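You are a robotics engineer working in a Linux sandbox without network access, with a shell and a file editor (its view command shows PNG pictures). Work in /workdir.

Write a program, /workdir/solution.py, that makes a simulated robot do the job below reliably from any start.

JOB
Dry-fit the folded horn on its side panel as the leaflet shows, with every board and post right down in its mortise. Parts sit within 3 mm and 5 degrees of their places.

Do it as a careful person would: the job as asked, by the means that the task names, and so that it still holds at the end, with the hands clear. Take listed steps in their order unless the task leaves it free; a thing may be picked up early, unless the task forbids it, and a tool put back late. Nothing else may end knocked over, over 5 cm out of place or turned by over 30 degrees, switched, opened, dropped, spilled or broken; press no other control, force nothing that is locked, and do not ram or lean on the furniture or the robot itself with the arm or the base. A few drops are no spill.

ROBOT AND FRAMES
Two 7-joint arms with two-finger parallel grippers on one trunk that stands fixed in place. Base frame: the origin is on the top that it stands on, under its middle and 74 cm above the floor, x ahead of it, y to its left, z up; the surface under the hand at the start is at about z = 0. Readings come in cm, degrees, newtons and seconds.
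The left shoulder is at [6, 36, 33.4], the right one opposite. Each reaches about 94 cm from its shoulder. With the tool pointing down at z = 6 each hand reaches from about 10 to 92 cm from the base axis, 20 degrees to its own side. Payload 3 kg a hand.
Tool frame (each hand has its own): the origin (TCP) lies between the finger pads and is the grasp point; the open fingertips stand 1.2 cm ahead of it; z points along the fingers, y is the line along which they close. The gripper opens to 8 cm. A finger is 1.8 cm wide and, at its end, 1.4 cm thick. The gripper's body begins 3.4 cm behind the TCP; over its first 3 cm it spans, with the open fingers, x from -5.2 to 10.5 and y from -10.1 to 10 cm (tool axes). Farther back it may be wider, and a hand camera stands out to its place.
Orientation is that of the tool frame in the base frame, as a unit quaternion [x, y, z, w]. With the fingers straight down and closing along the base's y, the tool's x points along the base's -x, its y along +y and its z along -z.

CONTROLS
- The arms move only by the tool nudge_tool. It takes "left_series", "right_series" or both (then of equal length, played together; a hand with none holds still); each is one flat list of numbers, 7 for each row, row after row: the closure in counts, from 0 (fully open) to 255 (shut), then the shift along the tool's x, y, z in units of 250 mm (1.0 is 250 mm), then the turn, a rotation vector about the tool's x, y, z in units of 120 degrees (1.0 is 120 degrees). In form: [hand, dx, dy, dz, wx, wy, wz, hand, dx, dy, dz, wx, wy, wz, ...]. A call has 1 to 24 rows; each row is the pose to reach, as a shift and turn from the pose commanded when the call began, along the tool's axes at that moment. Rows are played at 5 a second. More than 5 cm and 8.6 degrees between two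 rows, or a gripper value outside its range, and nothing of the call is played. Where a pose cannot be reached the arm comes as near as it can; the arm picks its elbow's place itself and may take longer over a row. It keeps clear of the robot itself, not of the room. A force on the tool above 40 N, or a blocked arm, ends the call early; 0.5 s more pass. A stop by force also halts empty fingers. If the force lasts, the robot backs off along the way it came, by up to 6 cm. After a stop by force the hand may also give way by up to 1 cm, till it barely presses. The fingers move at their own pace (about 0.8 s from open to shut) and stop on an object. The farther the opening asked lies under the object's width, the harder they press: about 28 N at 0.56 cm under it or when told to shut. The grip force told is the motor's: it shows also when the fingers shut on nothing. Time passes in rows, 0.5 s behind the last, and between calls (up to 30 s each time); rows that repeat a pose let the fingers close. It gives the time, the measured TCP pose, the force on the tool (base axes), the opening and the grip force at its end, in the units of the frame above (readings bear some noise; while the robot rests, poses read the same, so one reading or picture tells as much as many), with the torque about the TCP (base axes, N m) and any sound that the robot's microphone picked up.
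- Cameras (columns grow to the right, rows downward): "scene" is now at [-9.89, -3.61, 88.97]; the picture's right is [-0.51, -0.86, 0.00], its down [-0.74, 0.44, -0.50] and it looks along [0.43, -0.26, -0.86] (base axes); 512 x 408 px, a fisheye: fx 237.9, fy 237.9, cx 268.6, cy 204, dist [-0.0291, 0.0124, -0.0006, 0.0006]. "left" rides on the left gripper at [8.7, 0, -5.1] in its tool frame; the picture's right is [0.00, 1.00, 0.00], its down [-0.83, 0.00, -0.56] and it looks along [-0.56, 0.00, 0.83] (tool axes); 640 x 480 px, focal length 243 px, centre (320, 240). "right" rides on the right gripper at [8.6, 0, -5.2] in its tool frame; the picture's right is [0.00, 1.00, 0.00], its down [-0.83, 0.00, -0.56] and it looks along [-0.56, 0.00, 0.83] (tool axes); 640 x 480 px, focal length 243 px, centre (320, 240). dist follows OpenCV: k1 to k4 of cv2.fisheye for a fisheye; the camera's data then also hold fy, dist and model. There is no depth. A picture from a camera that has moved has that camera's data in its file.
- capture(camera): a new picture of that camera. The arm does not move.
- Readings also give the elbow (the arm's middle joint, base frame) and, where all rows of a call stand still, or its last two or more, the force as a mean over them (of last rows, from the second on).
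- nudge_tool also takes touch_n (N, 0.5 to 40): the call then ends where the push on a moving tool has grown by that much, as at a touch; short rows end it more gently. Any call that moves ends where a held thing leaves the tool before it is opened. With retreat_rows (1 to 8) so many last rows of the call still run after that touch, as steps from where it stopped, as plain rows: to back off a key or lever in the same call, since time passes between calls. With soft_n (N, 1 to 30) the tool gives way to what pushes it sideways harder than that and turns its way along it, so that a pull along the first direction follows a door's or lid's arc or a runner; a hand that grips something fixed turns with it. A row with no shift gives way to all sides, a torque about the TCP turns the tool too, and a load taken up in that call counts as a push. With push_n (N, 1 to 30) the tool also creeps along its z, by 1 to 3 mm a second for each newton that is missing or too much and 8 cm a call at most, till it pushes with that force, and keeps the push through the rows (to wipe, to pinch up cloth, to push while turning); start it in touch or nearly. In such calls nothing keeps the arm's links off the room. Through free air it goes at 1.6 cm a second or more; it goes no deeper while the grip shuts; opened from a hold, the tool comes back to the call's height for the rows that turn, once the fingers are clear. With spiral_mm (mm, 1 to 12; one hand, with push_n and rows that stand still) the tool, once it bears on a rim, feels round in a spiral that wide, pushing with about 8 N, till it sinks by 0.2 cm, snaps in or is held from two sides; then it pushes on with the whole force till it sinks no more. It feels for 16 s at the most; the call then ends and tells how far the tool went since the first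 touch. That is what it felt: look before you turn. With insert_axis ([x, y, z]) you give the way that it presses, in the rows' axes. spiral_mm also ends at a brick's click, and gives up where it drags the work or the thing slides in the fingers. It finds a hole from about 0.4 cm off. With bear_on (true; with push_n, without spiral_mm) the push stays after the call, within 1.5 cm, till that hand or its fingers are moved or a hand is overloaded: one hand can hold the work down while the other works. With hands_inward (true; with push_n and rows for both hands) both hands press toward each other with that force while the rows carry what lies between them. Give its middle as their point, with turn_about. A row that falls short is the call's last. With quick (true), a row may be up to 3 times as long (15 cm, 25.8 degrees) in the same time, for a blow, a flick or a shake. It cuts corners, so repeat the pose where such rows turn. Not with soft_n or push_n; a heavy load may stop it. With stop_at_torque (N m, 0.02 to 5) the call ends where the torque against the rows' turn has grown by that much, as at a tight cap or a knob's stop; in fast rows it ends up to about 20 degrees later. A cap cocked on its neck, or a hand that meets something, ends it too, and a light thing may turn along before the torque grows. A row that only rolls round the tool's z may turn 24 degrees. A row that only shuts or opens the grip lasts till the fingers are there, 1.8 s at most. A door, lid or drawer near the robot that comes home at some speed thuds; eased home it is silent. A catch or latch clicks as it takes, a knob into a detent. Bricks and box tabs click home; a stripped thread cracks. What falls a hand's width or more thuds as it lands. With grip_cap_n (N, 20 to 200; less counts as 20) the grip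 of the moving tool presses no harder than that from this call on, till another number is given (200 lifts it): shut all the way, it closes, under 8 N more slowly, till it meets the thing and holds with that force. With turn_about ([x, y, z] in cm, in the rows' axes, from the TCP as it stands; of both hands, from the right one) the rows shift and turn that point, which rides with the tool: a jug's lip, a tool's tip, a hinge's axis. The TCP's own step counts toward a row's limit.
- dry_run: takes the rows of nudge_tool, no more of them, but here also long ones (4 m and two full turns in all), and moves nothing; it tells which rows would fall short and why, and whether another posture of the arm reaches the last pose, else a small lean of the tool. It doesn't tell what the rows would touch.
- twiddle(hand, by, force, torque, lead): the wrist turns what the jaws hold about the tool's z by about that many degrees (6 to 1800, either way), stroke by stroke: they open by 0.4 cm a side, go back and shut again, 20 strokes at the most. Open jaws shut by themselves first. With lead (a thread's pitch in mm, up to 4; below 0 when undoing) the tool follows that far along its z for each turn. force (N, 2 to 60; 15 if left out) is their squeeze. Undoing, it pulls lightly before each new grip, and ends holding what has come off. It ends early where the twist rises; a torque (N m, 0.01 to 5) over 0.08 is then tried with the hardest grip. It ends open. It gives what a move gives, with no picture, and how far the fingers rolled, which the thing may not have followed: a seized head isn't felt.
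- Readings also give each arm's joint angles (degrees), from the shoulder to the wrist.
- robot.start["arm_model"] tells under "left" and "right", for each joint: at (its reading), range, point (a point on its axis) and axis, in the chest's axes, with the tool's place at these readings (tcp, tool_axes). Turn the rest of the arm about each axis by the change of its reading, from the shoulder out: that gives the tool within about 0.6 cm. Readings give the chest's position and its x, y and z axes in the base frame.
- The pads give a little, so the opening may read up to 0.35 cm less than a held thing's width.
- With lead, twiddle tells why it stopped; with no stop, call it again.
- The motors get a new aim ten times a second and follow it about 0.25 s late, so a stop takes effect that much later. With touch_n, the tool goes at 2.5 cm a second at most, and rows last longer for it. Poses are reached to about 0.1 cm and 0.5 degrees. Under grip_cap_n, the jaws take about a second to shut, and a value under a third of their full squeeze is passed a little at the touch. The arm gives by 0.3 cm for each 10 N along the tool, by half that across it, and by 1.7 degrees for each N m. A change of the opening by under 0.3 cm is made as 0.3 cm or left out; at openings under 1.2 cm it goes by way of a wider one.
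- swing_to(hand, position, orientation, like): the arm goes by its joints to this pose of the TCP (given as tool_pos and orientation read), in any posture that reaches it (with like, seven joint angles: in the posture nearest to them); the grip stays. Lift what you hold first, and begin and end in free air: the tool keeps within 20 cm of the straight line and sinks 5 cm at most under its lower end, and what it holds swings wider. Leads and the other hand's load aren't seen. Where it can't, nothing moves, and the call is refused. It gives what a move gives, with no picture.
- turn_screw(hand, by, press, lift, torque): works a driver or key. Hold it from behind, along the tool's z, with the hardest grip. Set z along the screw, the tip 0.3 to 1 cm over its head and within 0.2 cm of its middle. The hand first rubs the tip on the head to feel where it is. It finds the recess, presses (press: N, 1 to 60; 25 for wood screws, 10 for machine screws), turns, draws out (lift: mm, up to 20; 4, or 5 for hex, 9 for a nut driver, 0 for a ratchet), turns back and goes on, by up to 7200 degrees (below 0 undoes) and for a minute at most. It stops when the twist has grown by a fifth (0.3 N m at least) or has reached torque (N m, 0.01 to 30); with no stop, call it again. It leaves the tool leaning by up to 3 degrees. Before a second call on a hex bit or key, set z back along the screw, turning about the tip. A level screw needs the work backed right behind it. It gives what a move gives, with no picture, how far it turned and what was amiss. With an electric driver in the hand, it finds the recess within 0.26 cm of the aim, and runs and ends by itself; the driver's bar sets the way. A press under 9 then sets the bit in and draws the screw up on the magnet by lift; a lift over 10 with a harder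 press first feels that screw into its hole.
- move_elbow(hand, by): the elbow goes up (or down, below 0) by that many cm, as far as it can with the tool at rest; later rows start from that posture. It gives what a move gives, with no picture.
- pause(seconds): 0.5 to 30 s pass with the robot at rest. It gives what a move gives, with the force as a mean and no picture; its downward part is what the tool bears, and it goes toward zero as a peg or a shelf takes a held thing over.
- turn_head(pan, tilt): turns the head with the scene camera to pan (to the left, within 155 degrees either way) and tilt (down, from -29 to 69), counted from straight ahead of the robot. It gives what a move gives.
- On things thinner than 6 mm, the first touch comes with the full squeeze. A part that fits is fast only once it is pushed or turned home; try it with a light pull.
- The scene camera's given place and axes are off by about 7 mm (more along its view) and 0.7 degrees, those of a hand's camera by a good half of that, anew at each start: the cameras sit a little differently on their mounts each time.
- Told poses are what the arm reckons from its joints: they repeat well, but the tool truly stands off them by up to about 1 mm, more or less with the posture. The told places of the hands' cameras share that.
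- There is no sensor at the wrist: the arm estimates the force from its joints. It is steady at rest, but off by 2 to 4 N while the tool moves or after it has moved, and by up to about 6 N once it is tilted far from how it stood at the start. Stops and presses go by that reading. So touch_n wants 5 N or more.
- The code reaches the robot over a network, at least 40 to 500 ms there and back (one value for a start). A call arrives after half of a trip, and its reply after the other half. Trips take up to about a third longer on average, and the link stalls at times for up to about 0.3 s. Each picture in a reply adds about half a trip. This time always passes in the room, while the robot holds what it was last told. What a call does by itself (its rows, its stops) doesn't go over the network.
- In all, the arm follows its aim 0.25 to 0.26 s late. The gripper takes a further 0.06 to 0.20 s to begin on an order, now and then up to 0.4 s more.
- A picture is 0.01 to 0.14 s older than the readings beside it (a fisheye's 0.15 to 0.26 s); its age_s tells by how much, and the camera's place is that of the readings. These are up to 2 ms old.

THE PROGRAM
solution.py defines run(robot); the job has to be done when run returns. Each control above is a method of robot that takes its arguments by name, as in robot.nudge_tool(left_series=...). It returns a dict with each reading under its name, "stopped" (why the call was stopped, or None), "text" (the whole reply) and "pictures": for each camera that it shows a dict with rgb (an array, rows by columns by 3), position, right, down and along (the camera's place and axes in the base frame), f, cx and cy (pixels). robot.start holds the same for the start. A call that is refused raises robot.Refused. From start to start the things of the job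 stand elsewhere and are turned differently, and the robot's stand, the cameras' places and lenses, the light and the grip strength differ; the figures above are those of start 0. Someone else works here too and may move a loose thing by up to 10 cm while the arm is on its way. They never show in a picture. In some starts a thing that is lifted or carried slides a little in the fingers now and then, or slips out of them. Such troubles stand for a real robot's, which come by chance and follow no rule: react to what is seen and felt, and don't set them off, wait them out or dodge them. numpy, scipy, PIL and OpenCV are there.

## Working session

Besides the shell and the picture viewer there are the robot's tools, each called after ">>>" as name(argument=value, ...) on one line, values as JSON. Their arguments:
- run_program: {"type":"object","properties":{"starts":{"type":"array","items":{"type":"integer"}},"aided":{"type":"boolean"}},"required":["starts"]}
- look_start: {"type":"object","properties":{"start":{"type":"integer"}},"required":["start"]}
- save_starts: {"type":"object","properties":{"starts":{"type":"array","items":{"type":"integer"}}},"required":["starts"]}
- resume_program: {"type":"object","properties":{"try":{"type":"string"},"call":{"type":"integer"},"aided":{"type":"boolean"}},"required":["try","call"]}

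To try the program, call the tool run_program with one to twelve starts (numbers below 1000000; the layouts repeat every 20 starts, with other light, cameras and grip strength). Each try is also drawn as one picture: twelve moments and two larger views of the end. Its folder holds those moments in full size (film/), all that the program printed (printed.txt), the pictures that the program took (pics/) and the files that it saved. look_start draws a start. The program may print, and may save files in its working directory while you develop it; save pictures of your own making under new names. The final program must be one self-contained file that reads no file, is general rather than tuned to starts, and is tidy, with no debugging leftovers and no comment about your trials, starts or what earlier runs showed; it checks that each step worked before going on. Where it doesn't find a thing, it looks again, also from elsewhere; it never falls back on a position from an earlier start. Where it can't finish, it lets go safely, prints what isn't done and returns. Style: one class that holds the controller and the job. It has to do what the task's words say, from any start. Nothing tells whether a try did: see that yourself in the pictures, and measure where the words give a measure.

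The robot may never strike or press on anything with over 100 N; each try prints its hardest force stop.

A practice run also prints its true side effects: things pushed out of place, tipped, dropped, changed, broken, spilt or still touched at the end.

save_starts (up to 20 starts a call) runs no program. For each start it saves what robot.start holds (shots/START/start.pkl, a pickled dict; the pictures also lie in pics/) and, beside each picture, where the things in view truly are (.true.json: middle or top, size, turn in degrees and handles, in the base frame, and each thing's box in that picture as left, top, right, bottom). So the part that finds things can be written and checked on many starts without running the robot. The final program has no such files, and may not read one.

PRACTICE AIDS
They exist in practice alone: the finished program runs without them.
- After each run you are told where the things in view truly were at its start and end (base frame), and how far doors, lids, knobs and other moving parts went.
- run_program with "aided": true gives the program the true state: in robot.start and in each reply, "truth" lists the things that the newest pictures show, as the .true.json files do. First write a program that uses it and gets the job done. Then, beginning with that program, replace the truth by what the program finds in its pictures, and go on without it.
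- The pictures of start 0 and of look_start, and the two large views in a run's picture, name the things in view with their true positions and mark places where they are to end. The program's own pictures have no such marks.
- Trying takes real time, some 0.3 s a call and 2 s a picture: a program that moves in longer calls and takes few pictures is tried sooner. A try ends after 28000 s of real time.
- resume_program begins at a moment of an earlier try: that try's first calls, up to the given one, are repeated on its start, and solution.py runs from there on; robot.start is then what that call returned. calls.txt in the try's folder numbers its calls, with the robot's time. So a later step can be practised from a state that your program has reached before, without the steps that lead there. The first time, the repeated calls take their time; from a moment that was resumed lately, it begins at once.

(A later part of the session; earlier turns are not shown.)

```bash
cd /workdir; sed -n 800,1160p solution.py
```

```text
        sides = norm(corners - np.roll(corners, -1, 0), axis=1)
        weights, scores = np.sqrt(sides) * (sides > 1), 0
        for view in views:
            near = np.sign((poses[:, :3, 1] * (view.eye[:3, 3] - poses[:, :3, 3])).sum(1))[:, None]
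            face = corners @ poses[:, :3, :3].swapaxes(1, 2) + (poses[:, :3, 3] + near * THICKNESS / 2 * poses[:, :3, 1])[:, None]
            scores += self.support(view, face, np.roll(face, -1, 1)) @ weights / weights.sum() / len(views)
        return scores

    def post_guesses(self, views, edge, length, eye):
        """Poses of a post that has this edge for a flank, and how well the colour fits at each."""
        spare = (HEIGHT - 2 * TENON - length) / 2
        aside = np.cross(edge[:3, 0], eye - edge[:3, 3])
        poses = [raised(edge @ frame(shift, pitch=90) @ inv(MIDDLE), way * POST_RADIUS / norm(aside), aside)
                 for shift in (-spare, 0, spare) for way in (-1, 1) if spare > -1]
        return poses, [self.coloured(views, "post", apply(pose, self.bulk("post", 0.8))).mean() for pose in poses]

    def rack_guesses(self, views):
        """Parts that may stand under the bright bars and orange spots which all views show at the height of the racks' tops."""
        middle, half, pitch = np.mean([view.eye[:2, 3] for view in views], 0), np.array([30.0, 18.0]), 0.12
        plane = frame(*middle, RACK_FLOOR + HEIGHT - 0.4)
        bars, spots = [], []
        for view in views:
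            image, valid = self.flatten(view, view.camera @ inv(view.eye) @ plane, half, pitch)
            image = np.log(image + 8)
            bar = cv2.morphologyEx(image[..., :2].mean(2), cv2.MORPH_TOPHAT, cv2.getStructuringElement(cv2.MORPH_ELLIPSE, (15, 15)))
            spot = image[..., 0] - image[..., 2]
            bars.append(np.where(valid, bar, np.inf))
            spots.append(np.where(valid, spot - np.median(spot[valid]), np.inf))
        for cues, threshold in ((bars, 0.1), (spots, 0.22)):
            mask = (np.min(cues, 0) > threshold) & (np.isfinite(cues).sum(0) > 1)
            mask = cv2.morphologyEx(mask.astype(np.uint8), cv2.MORPH_OPEN, np.ones((3, 3), np.uint8))
            for contour in cv2.findContours(mask, cv2.RETR_EXTERNAL, cv2.CHAIN_APPROX_NONE)[0]:
                points = contour[:, 0] * pitch - half + middle
                axes = np.linalg.svd(points - points.mean(0), full_matrices=False)[2]
                low, high = (points @ axes.T).min(0), (points @ axes.T).max(0)
                length, width = high - low
                pose = frame(*(low + high) / 2 @ axes, RACK_FLOOR, np.degrees(np.arctan2(axes[0, 1], axes[0, 0])))
                if cues is spots and length < 3.5 and width > 1.2:
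                    yield "post", pose
                for name, full in LENGTHS.items():
                    if cues is bars and name != "post" and width < 1.6 and -1.0 < full - length < 4.5:
                        yield from ((name, pose @ frame(share * (full - length))) for share in (0, -0.5, 0.5))

    def guesses(self, views):
        """Possible poses of the missing parts in views of one area, each with a score."""
        found = [(1.0, name, pose) for name, pose in self.rack_guesses(views)]
        for edge, length, eye in self.straight_edges(views):
            for name in self.missing():
                poses, scores = (self.post_guesses(views, edge, length, eye) if name == "post"
                                 else self.board_guesses(views, name, edge, length))
                if len(poses) and max(scores) > 0.38:
                    found.append((max(scores), name, poses[np.argmax(scores)]))
        return found

    def has_room(self, part):
        points = apply(part.pose, self.bulk(part.name, 0.5))
        sunk = points[:, 2] < np.minimum(self.ground(points), 0) - 0.45
        return self.intrusion(points) < 4 and sunk.mean() < 0.15 and not self.hits(points, -0.1, part)

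    def missing(self):
        return Counter(name for name, _ in STEPS) - Counter(part.name for part in self.parts)

    def look_around(self, hand, x, y, stations):
        self.engage(hand)
        self.opening[hand] = FULL_OPENING
        poses = [self.viewpoint(hand, x + forward, y + aside, z, 0, tilt) for forward, aside, z, tilt in stations]
        return [self.prepare(self.look(hand)) for pose in poses if pose is not None and self.travel(hand, pose, CARRY_HEIGHT)]

    def take_stock(self, stations, x):
        """Find where every part is now: first where it was, then anywhere over the racks and the panel."""
        first, second = sorted(HANDS, key=self.parked.get)
        areas = [self.look_around(hand, x, np.sign(self.arms[hand].shoulder[1]) * y, stations)
                 for hand, y in ((first, 29), (first, 0), (second, 29))]
        self.find_parts([views for views in areas if len(views) > 1])

    @staticmethod
    def nearest_views(part, areas, count=4):
        middle = (part.pose @ MIDDLE)[:2, 3]
        return sorted(itertools.chain(*areas), key=lambda view: norm(view.eye[:2, 3] - middle))[:count]

    def find_parts(self, areas):
        """Keep the parts that the views show unmoved, and search the views for the others."""
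        guesses, stayed = [], []
        for part in self.parts:
            views = self.nearest_views(part, areas)
            pose, share = self.locate(part, views, (0.2, 0.2, 0.15, 0.7, 0.5, 1.5))
            moved = numbers(inv(part.pose) @ pose @ frame(z=HEIGHT))[:4] - (0, 0, HEIGHT, 0)
            if share > 0.5 and not part.stray and (np.abs(moved) < (0.45, 0.4, 0.3, 3)).all():
                stayed.append(part)
            else:
                guesses.append((2.0, part.name, pose))
                if part.name != "post" and lean(part.pose) < 4.5:
                    guesses += self.tipped_guesses(views, part)
                self.last_feet[part.name] = part.pose[:2, 3]
        self.parts = stayed
        for views in areas if self.missing() else ():
            guesses += self.guesses(views)
        guesses = [Part(name, pose) for _, name, pose in sorted(guesses, key=lambda guess: -guess[0])]
        shares = {}
        for enough in (0.78, 0.78, 0.7, 0.62, 0.52):
            guesses = [guess for guess in guesses if guess.name in self.missing() and self.has_room(guess)]
            shares = {guess: share for guess, share in shares.items() if guess in guesses and share > 0.3}
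            fresh = []
            for guess in guesses:
                rivals = [other for other in fresh if other.name == guess.name]
                if (guess not in shares and len(rivals) < 2 + 2 * self.missing()[guess.name]
                        and all(norm(((guess.pose - other.pose) @ MIDDLE)[:3, 3]) > 0.5 for other in rivals)):
                    fresh.append(guess)
            for guess in fresh + list(shares):
                guess.pose, shares[guess] = self.locate(guess, self.nearest_views(guess, areas), (0.5, 0.5, 0.5, 3, 1.5, 4), (4, 3, 2))
            for guess in sorted(shares, key=shares.get, reverse=True):
                if shares[guess] > enough and guess.name in self.missing() and self.has_room(guess):
                    guess.doubtful = shares[guess] < 0.72
                    self.parts.append(self.settle(guess, self.nearest_views(guess, areas, 8)))
            guesses = [guess for guess in guesses if shares.get(guess, 1.0) > 0.3 and guess not in self.parts]

    def settle(self, part, views):
        """Turn a found part's frame the right way up, and tell whether it stands in its mortise, stands in a rack or has strayed.

        A part that has toppled points away from where its foot last was.
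        """
        away = (part.pose @ MIDDLE)[:2, 3] - self.last_feet.get(part.name, 0.0)
        if (part.pose[2, 2] if lean(part.pose) < 60 else away @ part.pose[:2, 2]) < 0:
            part.pose = turned(part.pose, 0, 0, 0, 0, 0, 180)
        if part.name == "post":
            x, y, z = part.pose[:3, 2]
            bearing, angle = np.degrees([np.arctan2(x, -y), np.arctan2(np.hypot(x, y), z)])
            part.pose = frame(*(part.pose @ MIDDLE)[:3, 3], bearing, 0, angle) @ inv(MIDDLE)
        if part.pose[2, 1] < 0:
            part.pose = turned(part.pose, 0, 0, 0, 180)
        if part.name == "baffle":
            self.find_opening(part, views)
        if lean(part.pose) < 4.5:
            x, y, z, yaw = numbers(part.pose @ frame(z=HEIGHT))[:4]
            part.pose = frame(x, y, z - HEIGHT, yaw * (part.name != "post"))
            for step, flip in itertools.product(self.open_steps(), self.flips(part)):
                seat = self.seat_pose(step) @ frame(yaw=flip)
                *shift, turn = np.abs(numbers(inv(seat) @ part.pose)[:4])
                if STEPS[step][0] == part.name and np.less(shift, (0.45, 0.45, 0.3)).all() and (turn < 3 or part.name == "post"):
                    part.pose, part.seat, part.stray = seat, step, False
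                    break
            if abs(y) > PANEL_SIZE[1] / 2 + 5 and self.ground(part.pose[:3, 3]) > part.pose[2, 3] + 0.27:
                part.pose, part.stray = at_height(part.pose, RACK_FLOOR), False
                if all(norm((slot.pose - part.pose)[:2, 3]) > 3 or slot.name != part.name for slot in self.slots):
                    self.slots.append(Part(part.name, part.pose))
        return part

    def inspect(self, part, hand, turn):
        """A standing part's pose and a view of it from above; it is looked at again from elsewhere if that shows too little."""
        for tilts, aside in (((25, 20, 15, 10, 0), 0.0), ((15, 25, 0), 3.0), ((15, 25, 0), -3.0)):
            tools = (aloft(self.panel[hand] @ part.pose @ frame(0, aside, 9) @ self.grasp_pose(turn, offset, tilt))
                     for offset in (0, 2, -2, 4, -4) for tilt in tilts)
            tool = next((tool for tool in tools if self.reachable(hand, tool)), None)
            if tool is not None and self.travel(hand, tool):
                view = self.look(hand)
                pose, share = self.locate(part, [view], (0.3, 0.3, 0.05, 1.0))
                if share > (0.4 if part.name == "post" else 0.5):
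                    return pose, view
        raise Astray

    def upset(self, part, view):
        """Whether a standing part that this view should show well is gone from its place."""
        eye = inv(part.pose) @ view.eye
        edges = self.part_edges(part.name, eye[:3, 3], self.neighbours(part, part.pose))
        return self.in_sight(view, eye, edges[:, :3]).sum() > 60 and self.locate(part, [view], (0.2, 0.2, 0.05, 0.7))[1] < 0.43

    def find_opening(self, part, views):
        """See at which end of the baffle the rim of its opening shows, if one of the views tells."""
        ring, clearest = self.circle(0, 0, 0, BAFFLE_HOLE[1], 32)[:, :3], 0.22
        for view in views:
            sight = (inv(part.pose @ MIDDLE) @ view.eye)[:3, 3]
            face = np.sign(sight[1]) * THICKNESS / 2
            rims = np.array([apply(part.pose @ frame(end * BAFFLE_HOLE[0], face, HEIGHT / 2, roll=90), ring) for end in (1, -1)])
            shown = ~self.out_of_sight(view, rims, part)
            if abs(sight[1]) > 0.4 * norm(sight) and shown.sum(1).min() >= 9:
                ahead, behind = (self.support(view, rims, np.roll(rims, -1, 1)) * shown).sum(1) / shown.sum(1)
                if max(ahead, behind) > 0.42 and abs(ahead - behind) > clearest:
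                    part.opening, clearest = int(np.sign(ahead - behind)), abs(ahead - behind)

    def face_baffle(self, part):
        """Look at the standing baffle's faces till its opening has been seen."""
        hand = min(HANDS, key=lambda hand: self.polar(hand, (self.panel[hand] @ part.pose)[:3, 3])[0])
        x, y, _, yaw = numbers(part.pose)[:4]
        inward = np.sign(-part.pose[:2, 1] @ (x, y))
        stations = (90, 5, 17), (60, 5, 17), (120, 5, 17), (30, 7, 18), (150, 7, 18)
        for side, (turn, distance, z) in itertools.product((inward, -inward), stations):
            if part.opening:
                break
            pose = self.viewpoint(hand, *apply(part.pose, (0, side * distance, 0))[:2], z, yaw - side * turn, 0)
            if pose is not None:
                self.engage(hand)
                self.opening[hand] = FULL_OPENING
                if self.travel(hand, pose):
                    self.find_opening(part, [self.prepare(self.look(hand))])

    def in_hand(self, part, hand, view, expected, spread, last=(0, 0), drops=()):
        """How a carried part has shifted and swung from where it is expected in the tool's frame, and the share of its edges found.

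        last is the drop and the swing seen before, and drops are others to try.
        """
        others = self.neighbours(part, inv(self.panel[hand]) @ view.tool @ expected)

        def cameras(p):
            return [inv(view.tool @ self.slid(expected, *p)) @ view.camera]

        def match(drop):
            camera = cameras((0, 0, drop, 0, last[1]))[0]
            edges = self.part_edges(part.name, camera[:3, 3])
            points, pixels, _, found = self.trace(view, camera, edges[edges[:, 2] > HEIGHT - TENON - 0.1], 4)
            misses = norm(pixels - self.project(view, camera, points), axis=1)
            return (found * np.exp(-misses / 3)).sum() / max(len(points), 25)

        fits = [self.fit([view], cameras, lambda eye: self.part_edges(part.name, eye, others), spread, (5, 3, 2),
                         np.array([0, 0, drop, 0, last[1]])) for drop in [last[0]] + sorted(drops, key=match)[-3:]]
        change, share = max(fits, key=lambda fit: fit[1] + 0.08 * (abs(fit[0][2] - last[0]) < 0.3) - (fit[0][2] > 0.4))
        return change, share

    @staticmethod
    def slid(pose, *change):
        """A part's pose in the tool after a change about the fingers: y is their closing line and z the part's height."""
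        pinch = frame(*numbers(inv(pose) @ DOWN)[:4])
        return pose @ pinch @ frame(*change) @ inv(pinch)

    # ---------------------------------------------------------------- planning

    @staticmethod
    def grasp_pose(turn, offset=0.0, tilt=0.0, depth=0.0):
        """The tool in a part's frame: `offset` from the middle toward the camera's side, which `tilt` raises."""
        return frame(z=HEIGHT - depth, yaw=turn) @ frame(-offset, pitch=tilt) @ DOWN

    @staticmethod
    def grips(name):
        """The turns and the offsets with which a part can be gripped by its top."""
        if name == "post":
            return range(0, 360, 30), [0]
        return (0, 180), [offset for offset in np.arange(-4, 4.1, 0.5) if abs(offset) <= LENGTHS[name] / 2 - SHOULDER + 0.25]

    @staticmethod
    @functools.cache
    def bulk(name, trim=0.0):
        """Points spread through a part, up to `trim` from its ends, its top and its foot."""
        half = max(LENGTHS[name] / 2 - trim, 0.3)
        return np.array(list(itertools.product(np.linspace(-half, half, 2 + int(half / 0.45)), (-0.3, 0.3),
                                               np.linspace(trim, HEIGHT - trim, 9))))

    @staticmethod
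    def girth(name):
        return 2 * POST_RADIUS if name == "post" else THICKNESS

    @staticmethod
    def ground(points):
        """The height of the bench, or of what is fixed to it, under each point (panel frame)."""
        return np.max([np.where((np.abs(points[..., :2] - middle) < half).all(-1), top, -PANEL_SIZE[2])
                       for middle, half, top in PLATFORMS], 0)

    def touches(self, points, part, margin):
        """Whether any of the points (panel frame) comes within the margin of a part."""
        local = apply(inv(part.pose), points)
        if part.name == "post":
            local[:, 0], local[:, 1] = norm(local[:, :2], axis=1) * 0.72, 0
        return any(((local > low) & (local < high)).all(1).any() for low, high in self.solids(part.name, margin))

    def hits(self, points, margin, but):
        return any(self.touches(points, part, margin) for part in self.parts if part is not but)

    def free_above(self, part, pose):
        """Whether the part can be lifted straight up from this pose, or lowered into it."""
        points, (least, margin) = apply(pose, self.bulk(part.name, 0.45)), (1.25, 0.2) if lean(pose) > 50 else (0.6, -0.03)
        return not self.hits(np.vstack([points + (0, 0, lift) for lift in np.arange(least, 10, 1.1)]), margin, part)

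    @staticmethod
    def fingers(opening):
        return FINGERS + np.sign(FINGERS) * (0, opening / 2, 0)

    def gripper_fits(self, part, tool, opening, short=0.0):
        """Whether the gripper at this pose (panel frame) keeps off everything else; its fingers may stop `short` of their depth."""
        body, fingers = apply(tool, BODY), apply(tool @ frame(z=-short), self.fingers(opening))
        body = body[body[:, 2] < max(apply(other.pose, self.bulk(other.name))[:, 2].max() for other in self.parts) + 1]
        return not (self.hits(fingers, 0.06, part) or self.hits(body, 0.3, part)
                    or (fingers[:, 2] < self.ground(fingers)).any() or (body[:, 2] < self.ground(body) + 0.8).any())

    def room_to_open(self, part, pose, grasp):
        """The widest opening with which the gripper takes or leaves a part at this pose without touching anything."""
        if self.touches(apply(part.pose @ grasp, UNDERSIDE), part, 0.3):
            return None
        openings = (self.girth(part.name) + 2 * gap for gap in FINGER_GAPS)
        return next((opening for opening in openings if self.gripper_fits(part, pose @ grasp, opening)), None)

    def can_carry(self, hand, start, goal, load):
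        """Whether the arm gets from start to goal with a load (points in the tool's frame), clear of both arms and the wall."""
        path = self.route(hand, aloft(start), aloft(goal), load)
        swept = np.vstack([apply(pose, load) for pose in path])
        return (all(norm(swept[:, :2] - arm.shoulder, axis=1).min() > 12 for arm in self.arms.values())
                and self.intrusion(apply(inv(self.panel[hand]), swept)) < 1 and all(self.reachable(hand, pose) for pose in path[::4]))

    def plans(self, part, source, target, hands=HANDS, allowed=lambda grasp: True):
        """Ways to carry a part from source to target (panel frame), the most comfortable first."""
        name, ends = part.name, (source, target)
        if not all(self.free_above(part, pose) for pose in ends):
            return
        turns, offsets = self.grips(name)
        flips = turns if name == "post" or self.in_rack(target) else self.flips(part)

        @functools.cache
        def strain(hand, end, turn, offset, tilt):
            tool = self.panel[hand] @ ends[end] @ self.grasp_pose(turn, offset, tilt)
            radius = self.polar(hand, tool[:3, 3])[0]
            if not 27.5 - 0.25 * tilt < radius < 81:
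                return np.inf
            eye = (inv(self.panel[hand]) @ tool @ self.mount[hand])[:3, 3] - (0, 0, GRIP_DEPTHS[0])
            blind = name == "post" and self.hits(np.linspace(eye, ends[end][:3, 3] + (0, 0, TENON), 30), 0.5, part)
            return abs(self.wrist_roll(hand, tool)) / 150 + max(0, radius - 72) / 4 + 3 * blind

        @functools.cache
        def within_reach(hand, end, *how):
            tool = self.panel[hand] @ ends[end] @ self.grasp_pose(*how, 2.2)
            return self.reachable(hand, tool) and self.reachable(hand, aloft(tool))

        @functools.cache
        def opening(end, *how):
            grasp = self.grasp_pose(*how)
            return (end or allowed(grasp)) and self.room_to_open(part, ends[end], grasp)

        options = []
        for hand, turn, flip, offset, tilt in itertools.product(hands, turns, flips, offsets, (0, 10, 15, 20, 25)):
            ways = (0, turn, offset, tilt), (1, (turn + flip) % 360, offset, tilt)
            swing = abs((numbers(inv(source) @ target)[3] + flip + 180) % 360 - 180)
            cost = (sum(strain(hand, *way) for way in ways) + tilt / 6 + abs(offset) * (0.4 + LENGTHS[name] / 25)
                    + swing / 60 + 0.5 * self.parked[hand])
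            if cost < np.inf:
                options += [(cost + 4 * (GRIP_DEPTHS[0] - depth), hand, flip, depth, ways) for depth in GRIP_DEPTHS]
        for cost, hand, flip, depth, ways in sorted(options):
            if not all(within_reach(hand, *way) and opening(*way, depth) for way in ways):
                continue
            grasp, seat = self.grasp_pose(*ways[0][1:], depth), target @ frame(yaw=flip)
            start, goal = (self.panel[hand] @ pose @ grasp for pose in (source, seat))
            if self.can_carry(hand, start, goal, apply(inv(grasp), self.corners(name))):
                yield SimpleNamespace(hand=hand, grasp=grasp, turn=ways[0][1], depth=depth, seat=seat, cost=cost,
                                      openings=[opening(*way, depth) for way in ways])

    @staticmethod
    def corners(name):
        half = max(LENGTHS[name] / 2, POST_RADIUS)
        return np.array([(x, 0, z) for x in np.linspace(-half, half, 5) for z in (0, HEIGHT)])

    @staticmethod
    def seat_pose(step):
        x, y, turn = STEPS[step][1]
        return frame(x, y, -TENON, turn)

    @staticmethod
    def in_rack(pose):
        return pose[2, 3] < (RACK_FLOOR - TENON) / 2

    @staticmethod
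    def flips(part):
        """The turns with which a part may go into its mortise."""
        return {1: (0,), -1: (180,), 0: ()}[part.opening] if part.name == "baffle" else (0, 180)

    def open_steps(self):
        return [step for step in range(len(STEPS)) if all(part.seat != step for part in self.parts)]
```

```bash
cd /workdir; sed -n 1160,1480p solution.py
```

```text
        return [step for step in range(len(STEPS)) if all(part.seat != step for part in self.parts)]

    def slots_for(self, name):
        """The racks' slots that are large enough for a part, the snuggest first."""
        return [slot.pose for slot in sorted(self.slots, key=lambda slot: LENGTHS[slot.name]) if LENGTHS[slot.name] >= LENGTHS[name]]

    def itinerary(self, step):
        """The part to take from a rack for this step and the moves that get it to its mortise, or None."""
        name, target = STEPS[step][0], self.seat_pose(step)
        waiting = [part for part in self.parts if part.name == name and part.seat is None and not part.stray]
        twins = [self.seat_pose(other) for other in self.open_steps() if other != step and STEPS[other][0] == name]
        choices = []
        for part in waiting:
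            plan = next(self.plans(part, part.pose, target), None)
            if plan:
                rest = [next(self.plans(twin, twin.pose, seat), None)
                        for twin, seat in zip([twin for twin in waiting if twin is not part], twins)]
                choices.append((plan.cost + sum(other.cost if other else 20 for other in rest), part, [plan]))
        for part, slot in itertools.product([] if choices else waiting, self.slots_for(name)):
            for first in itertools.islice(self.plans(part, part.pose, slot), 4):
                second = next(self.plans(part, first.seat, target), None)
                if second:
                    choices.append((first.cost + second.cost, part, [first, second]))
        return min(choices, key=lambda choice: choice[0])[1:] if choices else None

    # ---------------------------------------------------------------- handling

    def close_in(self, part, plan):
        """Slide the fingers over a part's top and shut them; tell whether they have it."""
        hand, pose = plan.hand, self.panel[plan.hand] @ part.pose
        tool, up = pose @ plan.grasp, pose[:3, 2]
        if (self.hover(hand, [raised(tool, plan.depth + back, up) for back in (7, 4, 2)])
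                and self.move(hand, [raised(tool, plan.depth, up)], step=0.5, touch_n=10)):
            self.grip(hand, plan.openings[0])
            if self.move(hand, [tool], step=0.5, touch_n=12):
                self.grip(hand, 0.0)
                if self.holds(hand, self.girth(part.name)):
                    return True
        self.withdraw(hand, plan.openings[0], up)
        return False

    def take_up(self, part, plan):
        """Note how the part sits in the shut fingers; for one from a rack, the rack's floor tells more than the picture."""
        hand, view = plan.hand, self.look(plan.hand)
        felt = inv(plan.grasp) if part.stray else inv(view.tool) @ self.panel[hand] @ part.pose
        spread, trust = ((0.1, 0.2, 0.4, 1.0, 2.0), (0, 1, 1, 1, 1)) if part.stray else ((0.05, 0.1, 0.1, 0.5, 0.3), (0, 1, 0, 1, 0))
        change, _ = self.in_hand(part, hand, view, felt, spread)
        felt, seen = self.slid(felt, *change * trust * (1, 1, 1, part.name != "post", 1)), self.slid(felt, *change)
        self.load = SimpleNamespace(part=part, hand=hand, felt=felt, seen=seen, pose=felt, drop=0.0, swing=0.0)

    def take(self, part, plan):
        """Grip a standing part."""
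        self.engage(plan.hand)
        self.opening[plan.hand] = self.girth(part.name) + 2 * FINGER_GAPS[0]
        part.pose = at_height(self.inspect(part, plan.hand, plan.turn)[0], part.pose[2, 3])
        if not self.close_in(part, plan):
            raise Astray
        self.take_up(part, plan)

    def held_pose(self):
        return inv(self.panel[self.load.hand]) @ self.tool(self.load.hand) @ self.load.pose

    def check_load(self):
        """See that the part is still in the fingers, and follow it where it has slid or swung."""
        load = self.load
        part, held = load.part, self.held_pose()
        if self.width(load.hand) < self.girth(part.name) / 2:
            part.pose, self.load = held, None
            raise Astray
        view = load.view = self.look(load.hand)
        (_, _, drop, _, swing), share = self.in_hand(part, load.hand, view, load.seen, (0.04, 0.03, 2.0, 0.2, 3.0),
                                                     (load.drop, load.swing), np.arange(-3.6, 0.1, 0.15))
        if part.name == "post" and self.out_of_sight(view, apply(held, [(0, 0, 1)]), part).any():
            swing = load.swing
        if share > 0.25:
            load.drop, load.swing = drop * (max(abs(drop), -load.drop) > 0.15), swing * (abs(swing) > 1.2)
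            load.pose = self.slid(load.felt, 0, 0, load.drop, 0, load.swing)
        return swing * np.sign(load.pose[1, 1])

    def sight_mortise(self, seat):
        """Where the hand has to take its load to meet this mortise, by the panel's edges in the last picture."""
        view, part, held, spot = self.load.view, self.load.part, inv(self.held_pose()), frame(*seat[:2, 3])

        def bare_edges(eye):
            edges = self.panel_edges(eye)
            points = edges[:, :3] + (0, 0, 0.1)
            covered = self.blocked(apply(held, eye), apply(held, points), self.solids(part.name, 0.3))
            return edges[~covered & ~self.out_of_sight(view, points, part)]

        def shift(p):
            return spot @ frame(*p) @ inv(spot)

        change, share = self.fit([view], lambda p: [inv(shift(p)) @ view.eye], bare_edges, (0.15, 0.15, 0.03, 0.1), (3, 2))
        return frame(*change[:2]) @ seat if share > 0.6 and not self.in_rack(seat) else seat

    def side_step(self, part, seat):
        """A shift that keeps the part off its neighbours on the way down to its seat."""
        points = apply(seat, self.bulk(part.name, 0.15))
        shifts = (0, 0, 0), (-0.7, 0, 0), (0.7, 0, 0), (0, 0.7, 0), (0, -0.7, 0)
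        return next((shift for shift in shifts if not self.hits(points + shift, 0.55, part)), shifts[0])

    def fly(self, goal, foot):
        """Lift the held part over everything else, carry it to the goal and lower it till its foot is near the panel."""
        load = self.load
        hand, outline = load.hand, apply(load.pose, self.corners(load.part.name))
        if not self.move(hand, [raised(self.aim[hand], 4.5)], step=0.6, rest=0):
            return False
        height = self.panel[hand][2, 3] + HEIGHT - TENON + SLIDE_ROOM + goal[2, 3] - foot
        over_start, over_goal = at_height(self.aim[hand], max(height, self.aim[hand][2, 3])), at_height(goal, height)
        rows = (self.rows(self.aim[hand], [over_start], 4.8) + [over_start]
                + self.rows(over_start, self.route(hand, over_start, over_goal, outline), 4.8, 8.3) + [over_goal]
                + self.rows(over_goal, [raised(goal, TENON + SLIDE_ROOM - 0.4)], 4.8))
        return self.cruise(hand, rows + rows[-1:])

    def bring(self, seat):
        """Take the held part to its seat, till its foot is just above the rim; returns the seat as it was seen from there."""
        load = self.load
        hand, panel = load.hand, self.panel[load.hand]
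        aside = frame(*panel[:3, :3] @ self.side_step(load.part, seat))
        for _ in range(3):
            arrived = self.fly(aside @ panel @ seat @ inv(load.pose), (panel @ seat)[2, 3])
            self.check_load()
            if arrived:
                break
        else:
            raise Unfinished(f"the way of the {load.part.name} is blocked")
        seat = self.sight_mortise(seat)
        for _ in range(3):
            tool = panel @ seat @ inv(load.pose)
            arrived = self.move(hand, [raised(aside @ tool, TENON + 0.9), raised(tool, TENON + 0.4)], step=0.5, touch_n=12)
            self.check_load()
            if arrived:
                break
        return seat

    def insert(self, seat):
        """Feel the tenon into its slot and press it home; returns how high its foot came to stand, or None.

        After a miss it is tried away from a close neighbour first, else the way that the part's swing points to.
        """
        load = self.load
        hand, in_rack, away = load.hand, self.in_rack(seat), np.sign(round(seat[:3, 0] @ self.side_step(load.part, seat), 1))
        seat, roomy, way = self.panel[hand] @ seat, in_rack and load.part.name != "post", 1
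        for along, across in sorted(TRIALS, key=lambda trial: roomy and trial[0] != 0 and trial[1] == 0):
            tool = seat @ frame(way * along, across) @ inv(load.pose)
            self.hover(hand, [raised(tool, TENON + 0.3)], step=0.3, rest=2)
            self.move(hand, [raised(tool, TENON + 0.15)])
            self.move(hand, [raised(tool, -0.45)], step=0.15, rest=3, touch_n=22)
            pitch = self.check_load()
            height = (inv(seat) @ self.tool(hand) @ load.pose)[2, 3]
            if height < (0.4 if in_rack else 0.22):
                return height
            if (along, across) == TRIALS[0]:
                way = away or np.sign(pitch) or 1
            self.move(hand, [raised(self.tool(hand), TENON + 0.5)], step=0.3)
            self.check_load()
            if abs(load.swing) > 5 and not in_rack and not load.part.stray:
                break
        return None

    def withdraw(self, hand, opening, way=(0, 0, 1)):
        """Open the fingers where they are and draw them clear."""
        self.move(hand, [self.tool(hand)])
        self.grip(hand, opening)
        if self.load and self.load.hand == hand:
            self.load = None
        self.move(hand, [raised(self.aim[hand], 4.5, way)], step=0.6, rest=0)
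        self.move(hand, [aloft(raised(self.aim[hand], 3, way))], rest=0)

    def put(self, plan):
        """Set the held part into its slot or mortise and see that it and its neighbours stand; if it won't go in, put it back."""
        part, hand = self.load.part, plan.hand
        height = self.insert(self.bring(plan.seat))
        if height is None and (part.stray or self.insert(self.bring(part.pose)) is None):
            self.move(hand, [raised(self.aim[hand], -2 * TENON)], step=0.15, touch_n=10)
        self.withdraw(hand, plan.openings[1 if height is not None or part.stray else 0])
        if height is None:
            raise Astray
        in_rack = self.in_rack(plan.seat)
        part.pose, part.stray = raised(plan.seat, min(height, 0.0) * in_rack), False
        part.seat = None if in_rack else self.open_steps()[0]
        pose, view = self.inspect(part, hand, plan.turn)
        beside = [other for other in self.parts if other is not part and not other.stray and norm((other.pose - pose)[:2, 3]) < 16]
        if np.abs(numbers(inv(part.pose) @ pose)[:3]).max() > 0.45 or any(self.upset(other, view) for other in beside):
            raise Astray

    # ---------------------------------------------------------------- strays

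    def attempts(self, part):
        """The ways in which a part has been handled in vain where it lies."""
        return [how for how, pose in self.tried if norm((pose - part.pose)[:3] @ MIDDLE[:, 3]) < 0.8]

    def untried(self, part, how):
        return self.attempts(part).count(how) < self.patience

    def targets(self, part):
        """Where a stray part can go: its mortise if its turn has come, or a rack."""
        step = self.open_steps()[0]
        return [self.seat_pose(step)] * (STEPS[step][0] == part.name) + self.slots_for(part.name)

    def carry(self, part, plan):
        self.take(part, plan)
        self.put(plan)

    def carries(self, part):
        """Ways to carry off a stray part that can be gripped by its top as it stands."""
        if lean(part.pose) < 50 and (part.name == "post" or part.pose[2, 1] < 0.08):
            for target in self.targets(part):
                for plan in itertools.islice(self.plans(part, part.pose, target), 12):
                    how = "take", plan.hand, plan.turn, round(plan.grasp[0, 3] / 2)
                    if self.untried(part, how):
                        yield how, functools.partial(self.carry, part, plan)

    @staticmethod
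    def pinch_spots(name):
        """Where a fallen part can be pinched: the fingertips' frame, the width, the side that is up, and how deep the fingers go.

        The side is a turn about the part's z: 0 for a part that lies flat, and 90 either way for a board that stands on its end.
        """
        tips, half = 0.1 - HornFitter.girth(name) / 2, LENGTHS[name] / 2
        if name == "post":
            return [(frame(0, 0, 1.9, roll) @ frame(y=tips, roll=-90) @ frame(z=0.9 * np.sin(np.radians(abs(roll))), yaw=270),
                     2 * POST_RADIUS, 0, 2 * POST_RADIUS) for roll in (0, 20, -20)]
        spots = [(frame(end * (half - 0.85), tips, HEIGHT / 2, roll=-90) @ frame(yaw=turn), HEIGHT - 2 * TENON, 0, THICKNESS)
                 for end in (1, -1) for turn in (0, 180)]
        if LENGTHS[name] < FULL_OPENING:
            spots.append((frame(0, tips, 1.9, roll=-90) @ frame(yaw=270), LENGTHS[name], 0, THICKNESS))
        return spots + [(frame(end * (half - 3.2), 0, 2.2, 0, 90 * end) @ frame(yaw=turn), THICKNESS, -90 * end, 3.2)
                        for end in (1, -1) for turn in (0, 180)]

    def pinches(self, part, pose):
        """Ways to pinch a part that has fallen to this pose, and to hold it up for the other hand."""
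        if not self.free_above(part, pose):
            return
        hands = sorted(HANDS, key=lambda hand: self.polar(hand, (self.panel[hand] @ pose)[:3, 3])[0])
        for flip, tilt, (spot, width, side, depth) in itertools.product((0, 180), (0, 12, -12, 24, -24), self.pinch_spots(part.name)):
            lying, opening = turned(pose, 0, 0, 0, 0, flip), min(FULL_OPENING, width + 1.0)
            grasp, up = spot @ frame(pitch=tilt) @ frame(z=1.2 + 0.9 * np.tan(np.radians(abs(tilt)))) @ DOWN, frame(yaw=side)[:3, 1]
            for hand in hands if lying[2, :3] @ up > 0.5 and self.gripper_fits(part, lying @ grasp, opening, 0.35) else ():
                tool, load = self.panel[hand] @ lying @ grasp, apply(inv(grasp), self.corners(part.name))
                if not (self.reachable(hand, tool) and self.reachable(hand, aloft(tool))):
                    continue
                for x, y in itertools.product((16, 11, 21), (10, 0)):
                    middle = frame(self.panel[hand][0, 3] + x, y, HAND_OVER_HEIGHT, 180 * (hand == "right"), 0, 45)
                    air = middle @ inv(MIDDLE @ frame(yaw=side))
                    if self.reachable(hand, air @ grasp) and self.can_carry(hand, tool, air @ grasp, load):
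                        yield SimpleNamespace(hand=hand, lying=lying, grasp=grasp, width=width, opening=opening, up=up, depth=depth,
                                              air=inv(self.panel[hand]) @ air, end=part.opening * (-1 if flip else 1))

    def handover(self, part, pose, pinch, hold):
        """A way for the other hand to take a part that is held up at this pose by this grasp, and to set it down; or None."""
        hand, giver = self.other(pinch.hand), KDTree(apply(hold, np.vstack([BODY, self.fingers(pinch.width)])))

        def apart(grasp):
            taker = apply(grasp, np.vstack([BODY[::3], self.fingers(self.girth(part.name) + 2)]))
            return giver.query(taker, distance_upper_bound=1.9)[0].min() > 1.9

        def allowed(grasp):
            return apart(grasp) and self.reachable(hand, self.panel[hand] @ pose @ raised(grasp, 10))

        turns, offsets = self.grips(part.name)
        if not any(apart(self.grasp_pose(turn, offset, 0, GRIP_DEPTHS[-1])) for turn in turns for offset in (offsets[0], offsets[-1])):
            return None
        plans = (next(self.plans(part, pose, target, [hand], allowed), None) for target in self.targets(part))
        return next(filter(None, plans), None)

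    def passes(self, part, pose=None):
        """Ways to pinch a lying part up with one hand and pass it to the other, which sets it down upright."""
        pose = part.pose if pose is None else pose
        for pinch in self.pinches(part, pose) if lean(pose) > 50 else ():
            how = "pinch", pinch.hand, *np.round((pinch.lying @ pinch.grasp)[:2, 3] / 3), *np.round((pinch.lying @ pinch.grasp)[:2, 0])
            known, part.opening = part.opening, pinch.end
            feasible = self.untried(part, how) and self.handover(part, pinch.air, pinch, pinch.grasp)
            part.opening = known
            if feasible:
                yield how, functools.partial(self.pass_on, part, pinch)

    def pass_on(self, part, pinch):
        """Pinch a part up, take it with the other hand and set it down; if that hand can't take it, it is laid down again."""
        self.pinch_up(part, pinch)
        plan = self.handover(part, part.pose, pinch, inv(self.load.pose))
        plan = plan and self.sight_pinched(plan) and self.handover(part, part.pose, pinch, inv(self.load.pose))
        if not (plan and self.take_over(part, pinch, plan)):
            self.park(self.other(pinch.hand))
            self.lay_down(part, pinch)
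            raise Astray
        self.put(plan)

    def pinch_up(self, part, pinch):
        hand = pinch.hand
        self.engage(hand)
        self.opening[hand], part.pose, part.opening = FULL_OPENING, pinch.lying, pinch.end
        x, y, z = (part.pose @ pinch.grasp)[:3, 3]
        yaw = numbers(part.pose @ pinch.grasp @ DOWN)[3]
        poses = [self.viewpoint(hand, *apply(frame(x, y, yaw=yaw), (0, aside, 0))[:2], max(z + 10, 13), yaw, 10)
                 for aside in (4, -4, 0)]
        views = [self.look(hand) for pose in poses if pose is not None and self.travel(hand, pose)]
        spread = (0.3, 0.01, 0.3, 0, 0, 1) if part.name == "post" else (0.3, 0.3, 0.3, 1.5, 1.5, 2)
        pose, share = self.locate(part, views, spread) if views else (part.pose, 0)
        if share < 0.45:
            raise Astray
        part.pose = pinch.lying = pose
        tool, up = self.panel[hand] @ pose @ pinch.grasp, (self.panel[hand] @ pose)[:3, :3] @ pinch.up
        self.opening[hand] = pinch.opening
        above = raised(tool, pinch.depth + 0.7, up)
        self.travel(hand, at_height(above, self.aim[hand][2, 3]))
        if self.hover(hand, [above], step=0.5, rest=2, touch_n=10):
            self.move(hand, [raised(tool, pinch.depth + 0.3, up)])
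            self.move(hand, [raised(tool, -0.35, up)], step=0.2, rest=2, touch_n=8)
        short = (self.tool(hand) - tool)[:3, 3] @ up
        if short < 0.45:
            self.move(hand, [self.tool(hand)])
            self.grip(hand, 0.0)
        if short >= 0.45 or not self.holds(hand, pinch.width):
            self.withdraw(hand, pinch.opening)
            raise Astray
        along = (inv(self.tool(hand)) @ self.panel[hand] @ pose @ pinch.grasp)[0, 3]
        held = frame(along, 0, max(short, 0)) @ inv(pinch.grasp)
        self.load = SimpleNamespace(part=part, hand=hand, pose=held)
        self.move(hand, [raised(self.aim[hand], 8)], step=0.6)
        if self.holds(hand, pinch.width):
```

```bash
cd /workdir; sed -n 1480,1777p solution.py
```

```text
        if self.holds(hand, pinch.width):
            self.swing_over(self.panel[hand] @ pinch.air @ inv(held))
        part.pose = self.held_pose()
        if not self.holds(hand, pinch.width):
            self.load = None
            raise Astray

    def swing_over(self, goal):
        """Carry the pinched part high enough for its far end to sag."""
        load = self.load
        self.travel(load.hand, goal, CARRY_HEIGHT + LENGTHS[load.part.name] / 2, apply(load.pose, self.corners(load.part.name)), 3.0)

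    def sight_pinched(self, plan):
        """Bring the other hand over the pinched part and see how far it sags about the pads; tell whether it was seen."""
        load, hand = self.load, plan.hand
        name, giver = load.part.name, self.held_pose() @ inv(load.pose)
        self.opening[hand], self.parked[hand] = self.girth(name) + 2, False
        self.travel(hand, self.panel[hand] @ load.part.pose @ raised(plan.grasp, 10))
        view, steps = self.look(hand), int(LENGTHS[name] ** 2 / 45)

        def shifted(p):
            return frame(*p[:3], 0, p[3]) @ load.pose

        fits = [self.fit([view], lambda p: [inv(giver @ shifted(p)) @ view.eye], functools.partial(self.part_edges, name),
                         (0.15, 0.15, 0.15, 1 + steps), (8, 5, 3, 2), np.array([0, 0, 0, 3.0 * step]), 1.2)
                for step in range(-steps, steps + 1)]
        change, share = max(fits, key=lambda fit: fit[1] - 0.002 * abs(fit[0][3]))
        load.pose = shifted(change)
        load.part.pose = self.held_pose()
        return share > 0.3

    def take_over(self, part, pinch, plan):
        """Grip the part that the other hand holds up, and take that hand away; tell whether that worked."""
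        hand, giver = plan.hand, pinch.hand
        plan.openings[0] = self.opening[hand]
        if not (self.travel(hand, self.panel[hand] @ part.pose @ raised(plan.grasp, 10)) and self.close_in(part, plan)):
            return False
        self.withdraw(giver, pinch.opening, -self.tool(giver)[:3, 2])
        self.move(giver, [raised(self.aim[giver], 12, (0, np.sign(self.arms[giver].shoulder[1]), 0))])
        self.park(giver)
        self.take_up(part, plan)
        return True

    def lay_down(self, part, pinch):
        hand = pinch.hand
        tool = self.panel[hand] @ pinch.lying @ pinch.grasp
        self.swing_over(raised(tool, 8 + LENGTHS[part.name] / 2))
        self.move(hand, [raised(tool, 1.5)], step=0.5, touch_n=10)
        self.move(hand, [tool], step=0.2, touch_n=8)
        self.withdraw(hand, pinch.opening)

    def tippings(self, part):
        """Ways to straddle the top of a leaning board and tip it up about its foot."""
        x, y, z, yaw, pitch, roll = numbers(part.pose)
        if part.name == "post" or not 4.5 < roll < 50:
            return
        opening = (THICKNESS + 1.2 * np.sin(np.radians(roll))) / np.cos(np.radians(roll)) + 0.9
        upright, reach = frame(x, y, z - THICKNESS / 2 * np.sin(np.radians(roll)), yaw, pitch), LENGTHS[part.name] / 2 - 0.5
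        for offset, turn in itertools.product(sorted(np.linspace(-reach, reach, 15), key=abs), (0, 180)):
            grasp, how = self.grasp_pose(turn, offset, 0, TENON * (abs(offset) > reach - 1.5)), ("tip", round(abs(offset) / 3))
            point = grasp[:3, 3] - (0, 0, 0.5)
            tools = [frame(*apply(frame(x, y, z, yaw, pitch, roll * share), point) - apply(upright, point)) @ upright @ grasp
                     for share in (1, 0.67, 0.33)] + [upright @ grasp]
            if self.untried(part, how) and all(self.gripper_fits(part, tool, opening) for tool in tools):
                for hand in sorted(HANDS, key=self.parked.get):
                    if all(self.reachable(hand, self.panel[hand] @ tool) for tool in (tools[0], tools[-1], raised(tools[0], 10))):
                        path = [self.panel[hand] @ tool for tool in tools]
                        yield how, functools.partial(self.tip_up, part, upright, hand, path, opening)

    def tip_up(self, part, upright, hand, tools, opening):
        self.engage(hand)
        self.opening[hand] = opening
        if (self.travel(hand, raised(tools[0], 3), CARRY_HEIGHT) and self.move(hand, tools[:1], step=0.4, touch_n=10)
                and self.move(hand, tools[1:] + [raised(tools[-1], -0.5)], step=0.25, rest=3, touch_n=12)):
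            self.grip(hand, 0.0)
            self.move(hand, [raised(tools[-1], -0.75)], step=0.1, rest=2, touch_n=8)
        self.withdraw(hand, opening)
        part.pose = upright

    def drags(self, part):
        """Ways to draw a lying part with the fingertips to where it can be picked up; a post only along its length."""
        middle, bulk = part.pose @ MIDDLE, self.bulk(part.name, 0.45)
        points, yaw = apply(part.pose, bulk), numbers(middle)[3]
        covered = any(self.hits(points + (0, 0, lift), -0.05, part) for lift in (1.25, 2.0, 2.75))
        if lean(part.pose) < 50 or part.pose[2, 1] < 0.5 or covered:
            return
        rim = points[np.isin(bulk[:, 2], (0.45, HEIGHT - 0.45))]

        def flat(shift):
            height = self.ground(points + shift).max() + self.girth(part.name) / 2
            return frame(*(middle[:3, 3] + shift)[:2], height, yaw, 0, 90) @ inv(MIDDLE)

        def snags(lead, shift):
            return (self.hits(points + shift + (0, 0, 0.5), 0.1, part)
                    or self.intrusion(points + shift) > max(1, self.intrusion(points))
                    or (self.ground(lead + shift) > np.maximum(lead[:, 2] + 0.3, self.ground(lead))).any())

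        def handy(pose):
            return next(itertools.chain(self.passes(part, pose), self.removals(part, pose)), None)

        bearings = (yaw - 90, yaw + 90) if part.name == "post" else range(0, 360, 45)
        for distance, (index, bearing) in itertools.product((2, 4, 6, 8, 11, 14, 18), enumerate(bearings)):
            way = frame(yaw=bearing)[:3, 0]
            steps, lead = [way * step for step in range(1, distance + 1)], rim[(rim - middle[:3, 3]) @ way > 0]
            if any(snags(lead, step) for step in steps):
                continue
            for how in (("drag", index, trailing) for trailing in (True, False)):
                poses = part.pose, flat(steps[-1] / 2), flat(steps[-1])
                press = self.untried(part, how) and next(self.presses(part, poses, way * how[2]), None)
                if press:
                    if not all(handy(flat(way * (distance + miss))) for miss in (0.4, -0.6)):
                        break
                    yield how, functools.partial(self.drag, *press, self.panel[press[0]][:3, :3] @ steps[-1])

    def presses(self, part, poses, way):
        """Hands and poses whose fingertips can follow a lying part through these poses.

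        They bear on its middle or, if a way is given, as far behind as it is backed, so that its front edge doesn't catch.
        """
        middle, reach = part.pose @ MIDDLE, max(LENGTHS[part.name] / 2 - SHOULDER, 0)
        spots = np.array([(x, self.girth(part.name) / 2, z)
                          for x in np.unique(np.linspace(-reach, reach, 5)) for z in np.arange(-3.2, 3.3, 0.4)])
        floors = self.ground(apply(middle, spots) - 0.3 * way)
        costs = norm(spots, axis=1) + 1.5 * spots @ middle[:3, :3].T @ way + 20 * way.any() * (floors < floors.max() - 0.35)
        for spot, tilt, turn in itertools.product(spots[costs.argsort()[:30]], (0, 15), range(0, 360, 45)):
            tools = [frame(*apply(pose @ MIDDLE, spot), turn, tilt) @ frame(z=1.5) @ DOWN for pose in poses]
            for hand in sorted(HANDS, key=self.parked.get) if all(self.gripper_fits(part, tool, 0.0) for tool in tools) else ():
                if all(self.reachable(hand, self.panel[hand] @ tool) for tool in tools + [raised(tools[0], 15)]):
                    yield hand, self.panel[hand] @ tools[0]

    def drag(self, hand, start, shift):
        self.engage(hand)
        self.opening[hand] = 0.0
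        if self.travel(hand, raised(start, 9), CARRY_HEIGHT) and self.move(hand, [raised(start, 1.0)], step=0.5, rest=2, touch_n=10):
            for _ in range(2):
                self.move(hand, [raised(start, -2.5)], step=0.16, touch_n=7)
            self.move(hand, [raised(self.tool(hand), -0.3)])
            self.move(hand, [frame(*shift) @ self.aim[hand]], step=1.2)
        self.withdraw(hand, 0.0)

    def removals(self, part, pose=None):
        """Ways to lift a lying post by its shoulders, out of a tight spot, and to lay it where it can be passed on."""
        lying = part.pose if pose is None else pose
        if part.name != "post" or lean(lying) < 50 or not self.free_above(part, lying):
            return
        spots = sorted(itertools.product((-17, -5, 3), range(-32, 33, 4)), key=lambda spot: norm(spot - (lying @ MIDDLE)[:2, 3]))
        places = [frame(*spot, self.ground(np.array(spot)) + POST_RADIUS, 90, 0, 90) @ inv(MIDDLE) for spot in spots]

        @functools.cache
        def open_place(index):
            rolled = [places[index] @ frame(aside) for aside in (-1.5, 1.5)]
            points = np.vstack([apply(pose, self.bulk("post")) for pose in rolled])
            return np.ptp(self.ground(points)) == 0 and all(next(self.passes(part, pose), None) for pose in rolled)

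        for aside, roll, turn, hand in itertools.product((0, 0.35, -0.35), (0, 15, -15, 30, -30), (0, 180), HANDS):
            grasp = frame(yaw=roll) @ frame(aside, PIN_RADIUS, HEIGHT / 2, roll=-90) @ frame(z=1.2, yaw=turn) @ DOWN
            how = "remove", hand, aside
            tool, load = self.panel[hand] @ lying @ grasp, apply(inv(grasp), self.corners("post"))
            if self.untried(part, how) and self.gripper_fits(part, lying @ grasp, FULL_OPENING) and self.reachable(hand, tool):
                for index, flip in itertools.product(range(len(places)), (0, 180)):
                    place = turned(places[index], 0, 0, 0, 0, flip)
                    goal = self.panel[hand] @ place @ grasp
                    if (self.gripper_fits(part, place @ grasp, FULL_OPENING) and self.reachable(hand, goal)
                            and open_place(index) and self.can_carry(hand, tool, goal, load)):
                        pinch = SimpleNamespace(hand=hand, lying=lying, grasp=grasp, width=HEIGHT - 2 * TENON, end=0,
                                                opening=FULL_OPENING, up=(0, 1, 0), depth=2 * POST_RADIUS, air=raised(place, 12))
                        yield how, functools.partial(self.remove, part, pinch, place)

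    def remove(self, part, pinch, place):
        self.pinch_up(part, pinch)
        part.pose = pinch.lying = place
        self.lay_down(part, pinch)

    def remedy(self, strays):
        """The least tried thing that brings one of the strays nearer to its place: the part, a name for it and the deed."""
        remedies = self.carries, self.passes, self.tippings, self.removals, self.drags
        patiences = (1, 2, 3) if any(map(self.attempts, strays)) else (1,)
        for self.patience, ways, part in itertools.product(patiences, remedies, strays):
            for how, deed in ways(part):
                return part, how, deed
        return None

    def clearing(self, strays, standing, slots_for):
        """The moves of the first few of these parts to slots, after which a stray can be handled; none if they don't help."""
        places, moves, helps = [(part.pose, part.seat) for part in standing], [], False
        for part in standing:
            plan = next((plan for slot in slots_for(part) for plan in self.plans(part, part.pose, slot)), None)
            if plan:
                moves.append((part, plan))
                part.pose, part.seat = plan.seat, None
                helps = bool(self.remedy(strays))
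            if helps or part.seat is not None:
                break
        for part, place in zip(standing, places):
            part.pose, part.seat = place
        return moves * helps

    def make_room(self, strays):
        """Move standing parts that keep the hands from a stray: those beside it in the racks, the last fitted ones, or both."""
        around = KDTree(np.vstack([apply(stray.pose, self.corners(stray.name))[:, :2] for stray in strays]))

        def distance(part, pose):
            return around.query(apply(pose, self.corners(part.name))[:, :2])[0].min()

        def far_slots(part):
            return [slot for slot in sorted(self.slots_for(part.name), key=lambda slot: -min(distance(part, slot), 9))
                    if part.seat is not None or distance(part, slot) > distance(part, part.pose) + 3]

        racked = [part for part in self.parts if part.seat is None and not part.stray and distance(part, part.pose) < 13]
        racked.sort(key=lambda part: distance(part, part.pose))
        seated = sorted((part for part in self.parts if part.seat is not None), key=lambda part: -part.seat)
        moves = (self.clearing(strays, racked, far_slots) or self.clearing(strays, seated, lambda part: self.slots_for(part.name))
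                 or self.clearing(strays, racked + seated, far_slots))
        for part, plan in moves:
            self.carry(part, plan)
        return bool(moves)

    # ---------------------------------------------------------------- the job

    def do_step(self):
        """Take the next step's part from its rack to its mortise, if there is a way."""
        step = self.open_steps()[0]
        for part in self.parts:
            if part.name == STEPS[step][0] == "baffle" and not part.stray:
                self.face_baffle(part)
        part, plans = self.itinerary(step) or (None, [])
        for plan in plans:
            self.carry(part, plan)
        return bool(plans)

    def tidy(self, give=0.0):
        """Do one thing that brings a stray part nearer to its place, if there is one."""
        self.give = give
        strays = sorted((part for part in self.parts if part.stray), key=lambda part: (part.doubtful, -(part.pose @ MIDDLE)[2, 3]))
        remedy = self.remedy(strays)
        if not remedy:
            return bool(strays) and self.make_room(strays)
        part, how, deed = remedy
        self.tried.append((how, part.pose))
        deed()
        return True

    def survey(self, stations=STATIONS, x=0.0):
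        """Take stock, with a second look if a part has gone out of sight, was hard to make out or seems only a little off."""
        known = len(self.parts)
        self.take_stock(stations[0], x)
        if len(self.parts) < known or any(part.stray and (part.doubtful or lean(part.pose) < 4.5) for part in self.parts):
            self.take_stock(stations[1], x)

    def assemble(self):
        """Go through the steps, and take stock after each mishap and at the end."""
        further_looks = [(STATIONS[::-1], 0.0), (STATIONS, -8.0), (STATIONS, 8.0), (STATIONS[::-1], 0.0)]
        self.survey()
        for _ in range(MOST_MOVES):
            if not self.open_steps():
                return
            try:
                if self.tidy():
                    self.survey()
                elif not (self.missing() and further_looks) and self.do_step():
                    if not self.open_steps():
                        self.survey()
                elif further_looks:
                    self.survey(*further_looks.pop(0))
                elif self.tidy(LEAFLET_GIVE):
                    self.survey()
                else:
                    break
            except Astray:
                for hand in HANDS:
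                    if not self.parked[hand]:
                        self.move(hand, [aloft(self.aim[hand])], step=1.0, touch_n=12)
                self.survey()
        raise Unfinished("no way was found to go on" + "".join(f", the {name} is not in sight" for name in self.missing()))

    def let_go(self):
        """Set down whatever is still held, and take both hands away."""
        if self.load:
            hand = self.load.hand
            self.move(hand, [at_height(self.aim[hand], 2.0)], step=0.5, touch_n=8)
            self.withdraw(hand, min(FULL_OPENING, self.width(hand) + 2 * FINGER_GAPS[-1]))
        for hand in HANDS:
            self.park(hand)

    def run(self):
        try:
            rough = self.find_panel()
            for hand in sorted(HANDS, key=self.parked.get):
                self.calibrate(hand, rough)
            self.assemble()
            print("All boards and posts are down in their mortises.")
        except Exception as trouble:
            print(f"Stopped: {trouble}. Not fitted: {', '.join(STEPS[step][0] for step in self.open_steps())}.")
        self.let_go()


def run(robot):
    HornFitter(robot).run()
```

```bash
cd /workdir/dev; cat edlib.py; grep -n "give\b\|GIVE" sol.py
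```

```text
s=open('/workdir/dev/sol.py').read()
def rep(a,b,n=1):
    global s
    assert s.count(a)==n,(s.count(a),a)
    s=s.replace(a,b)
def between(a,b,new):
    global s
    i=s.index(a); k=s.index(b,i)
    s=s[:i]+new+s[k:]
def done():
    compile(s,'sol','exec'); open('/workdir/dev/sol.py','w').write(s); print('edited')
77:LEAFLET_GIVE = 2.2
154:        self.last_feet, self.patience, self.give = {}, 1, 0.0
199:    def intrusion(points, give=0.0):
203:        return np.max([leaflet - give, x - BACK_WALL + 4, SIDE_WALL + 5 - y])
212:        """The joint angles that give this pose after the least motion of the free joints, or None."""
226:        """The joint angles that give this pose with the elbow tucked in, straight over the arm, or None."""
238:        if self.intrusion(apply(local, GRIPPER), self.give) > 0 or self.intrusion(apply(local, WRIST)) > -4:
1728:    def tidy(self, give=0.0):
1730:        self.give = give
1763:                elif self.tidy(LEAFLET_GIVE):
```

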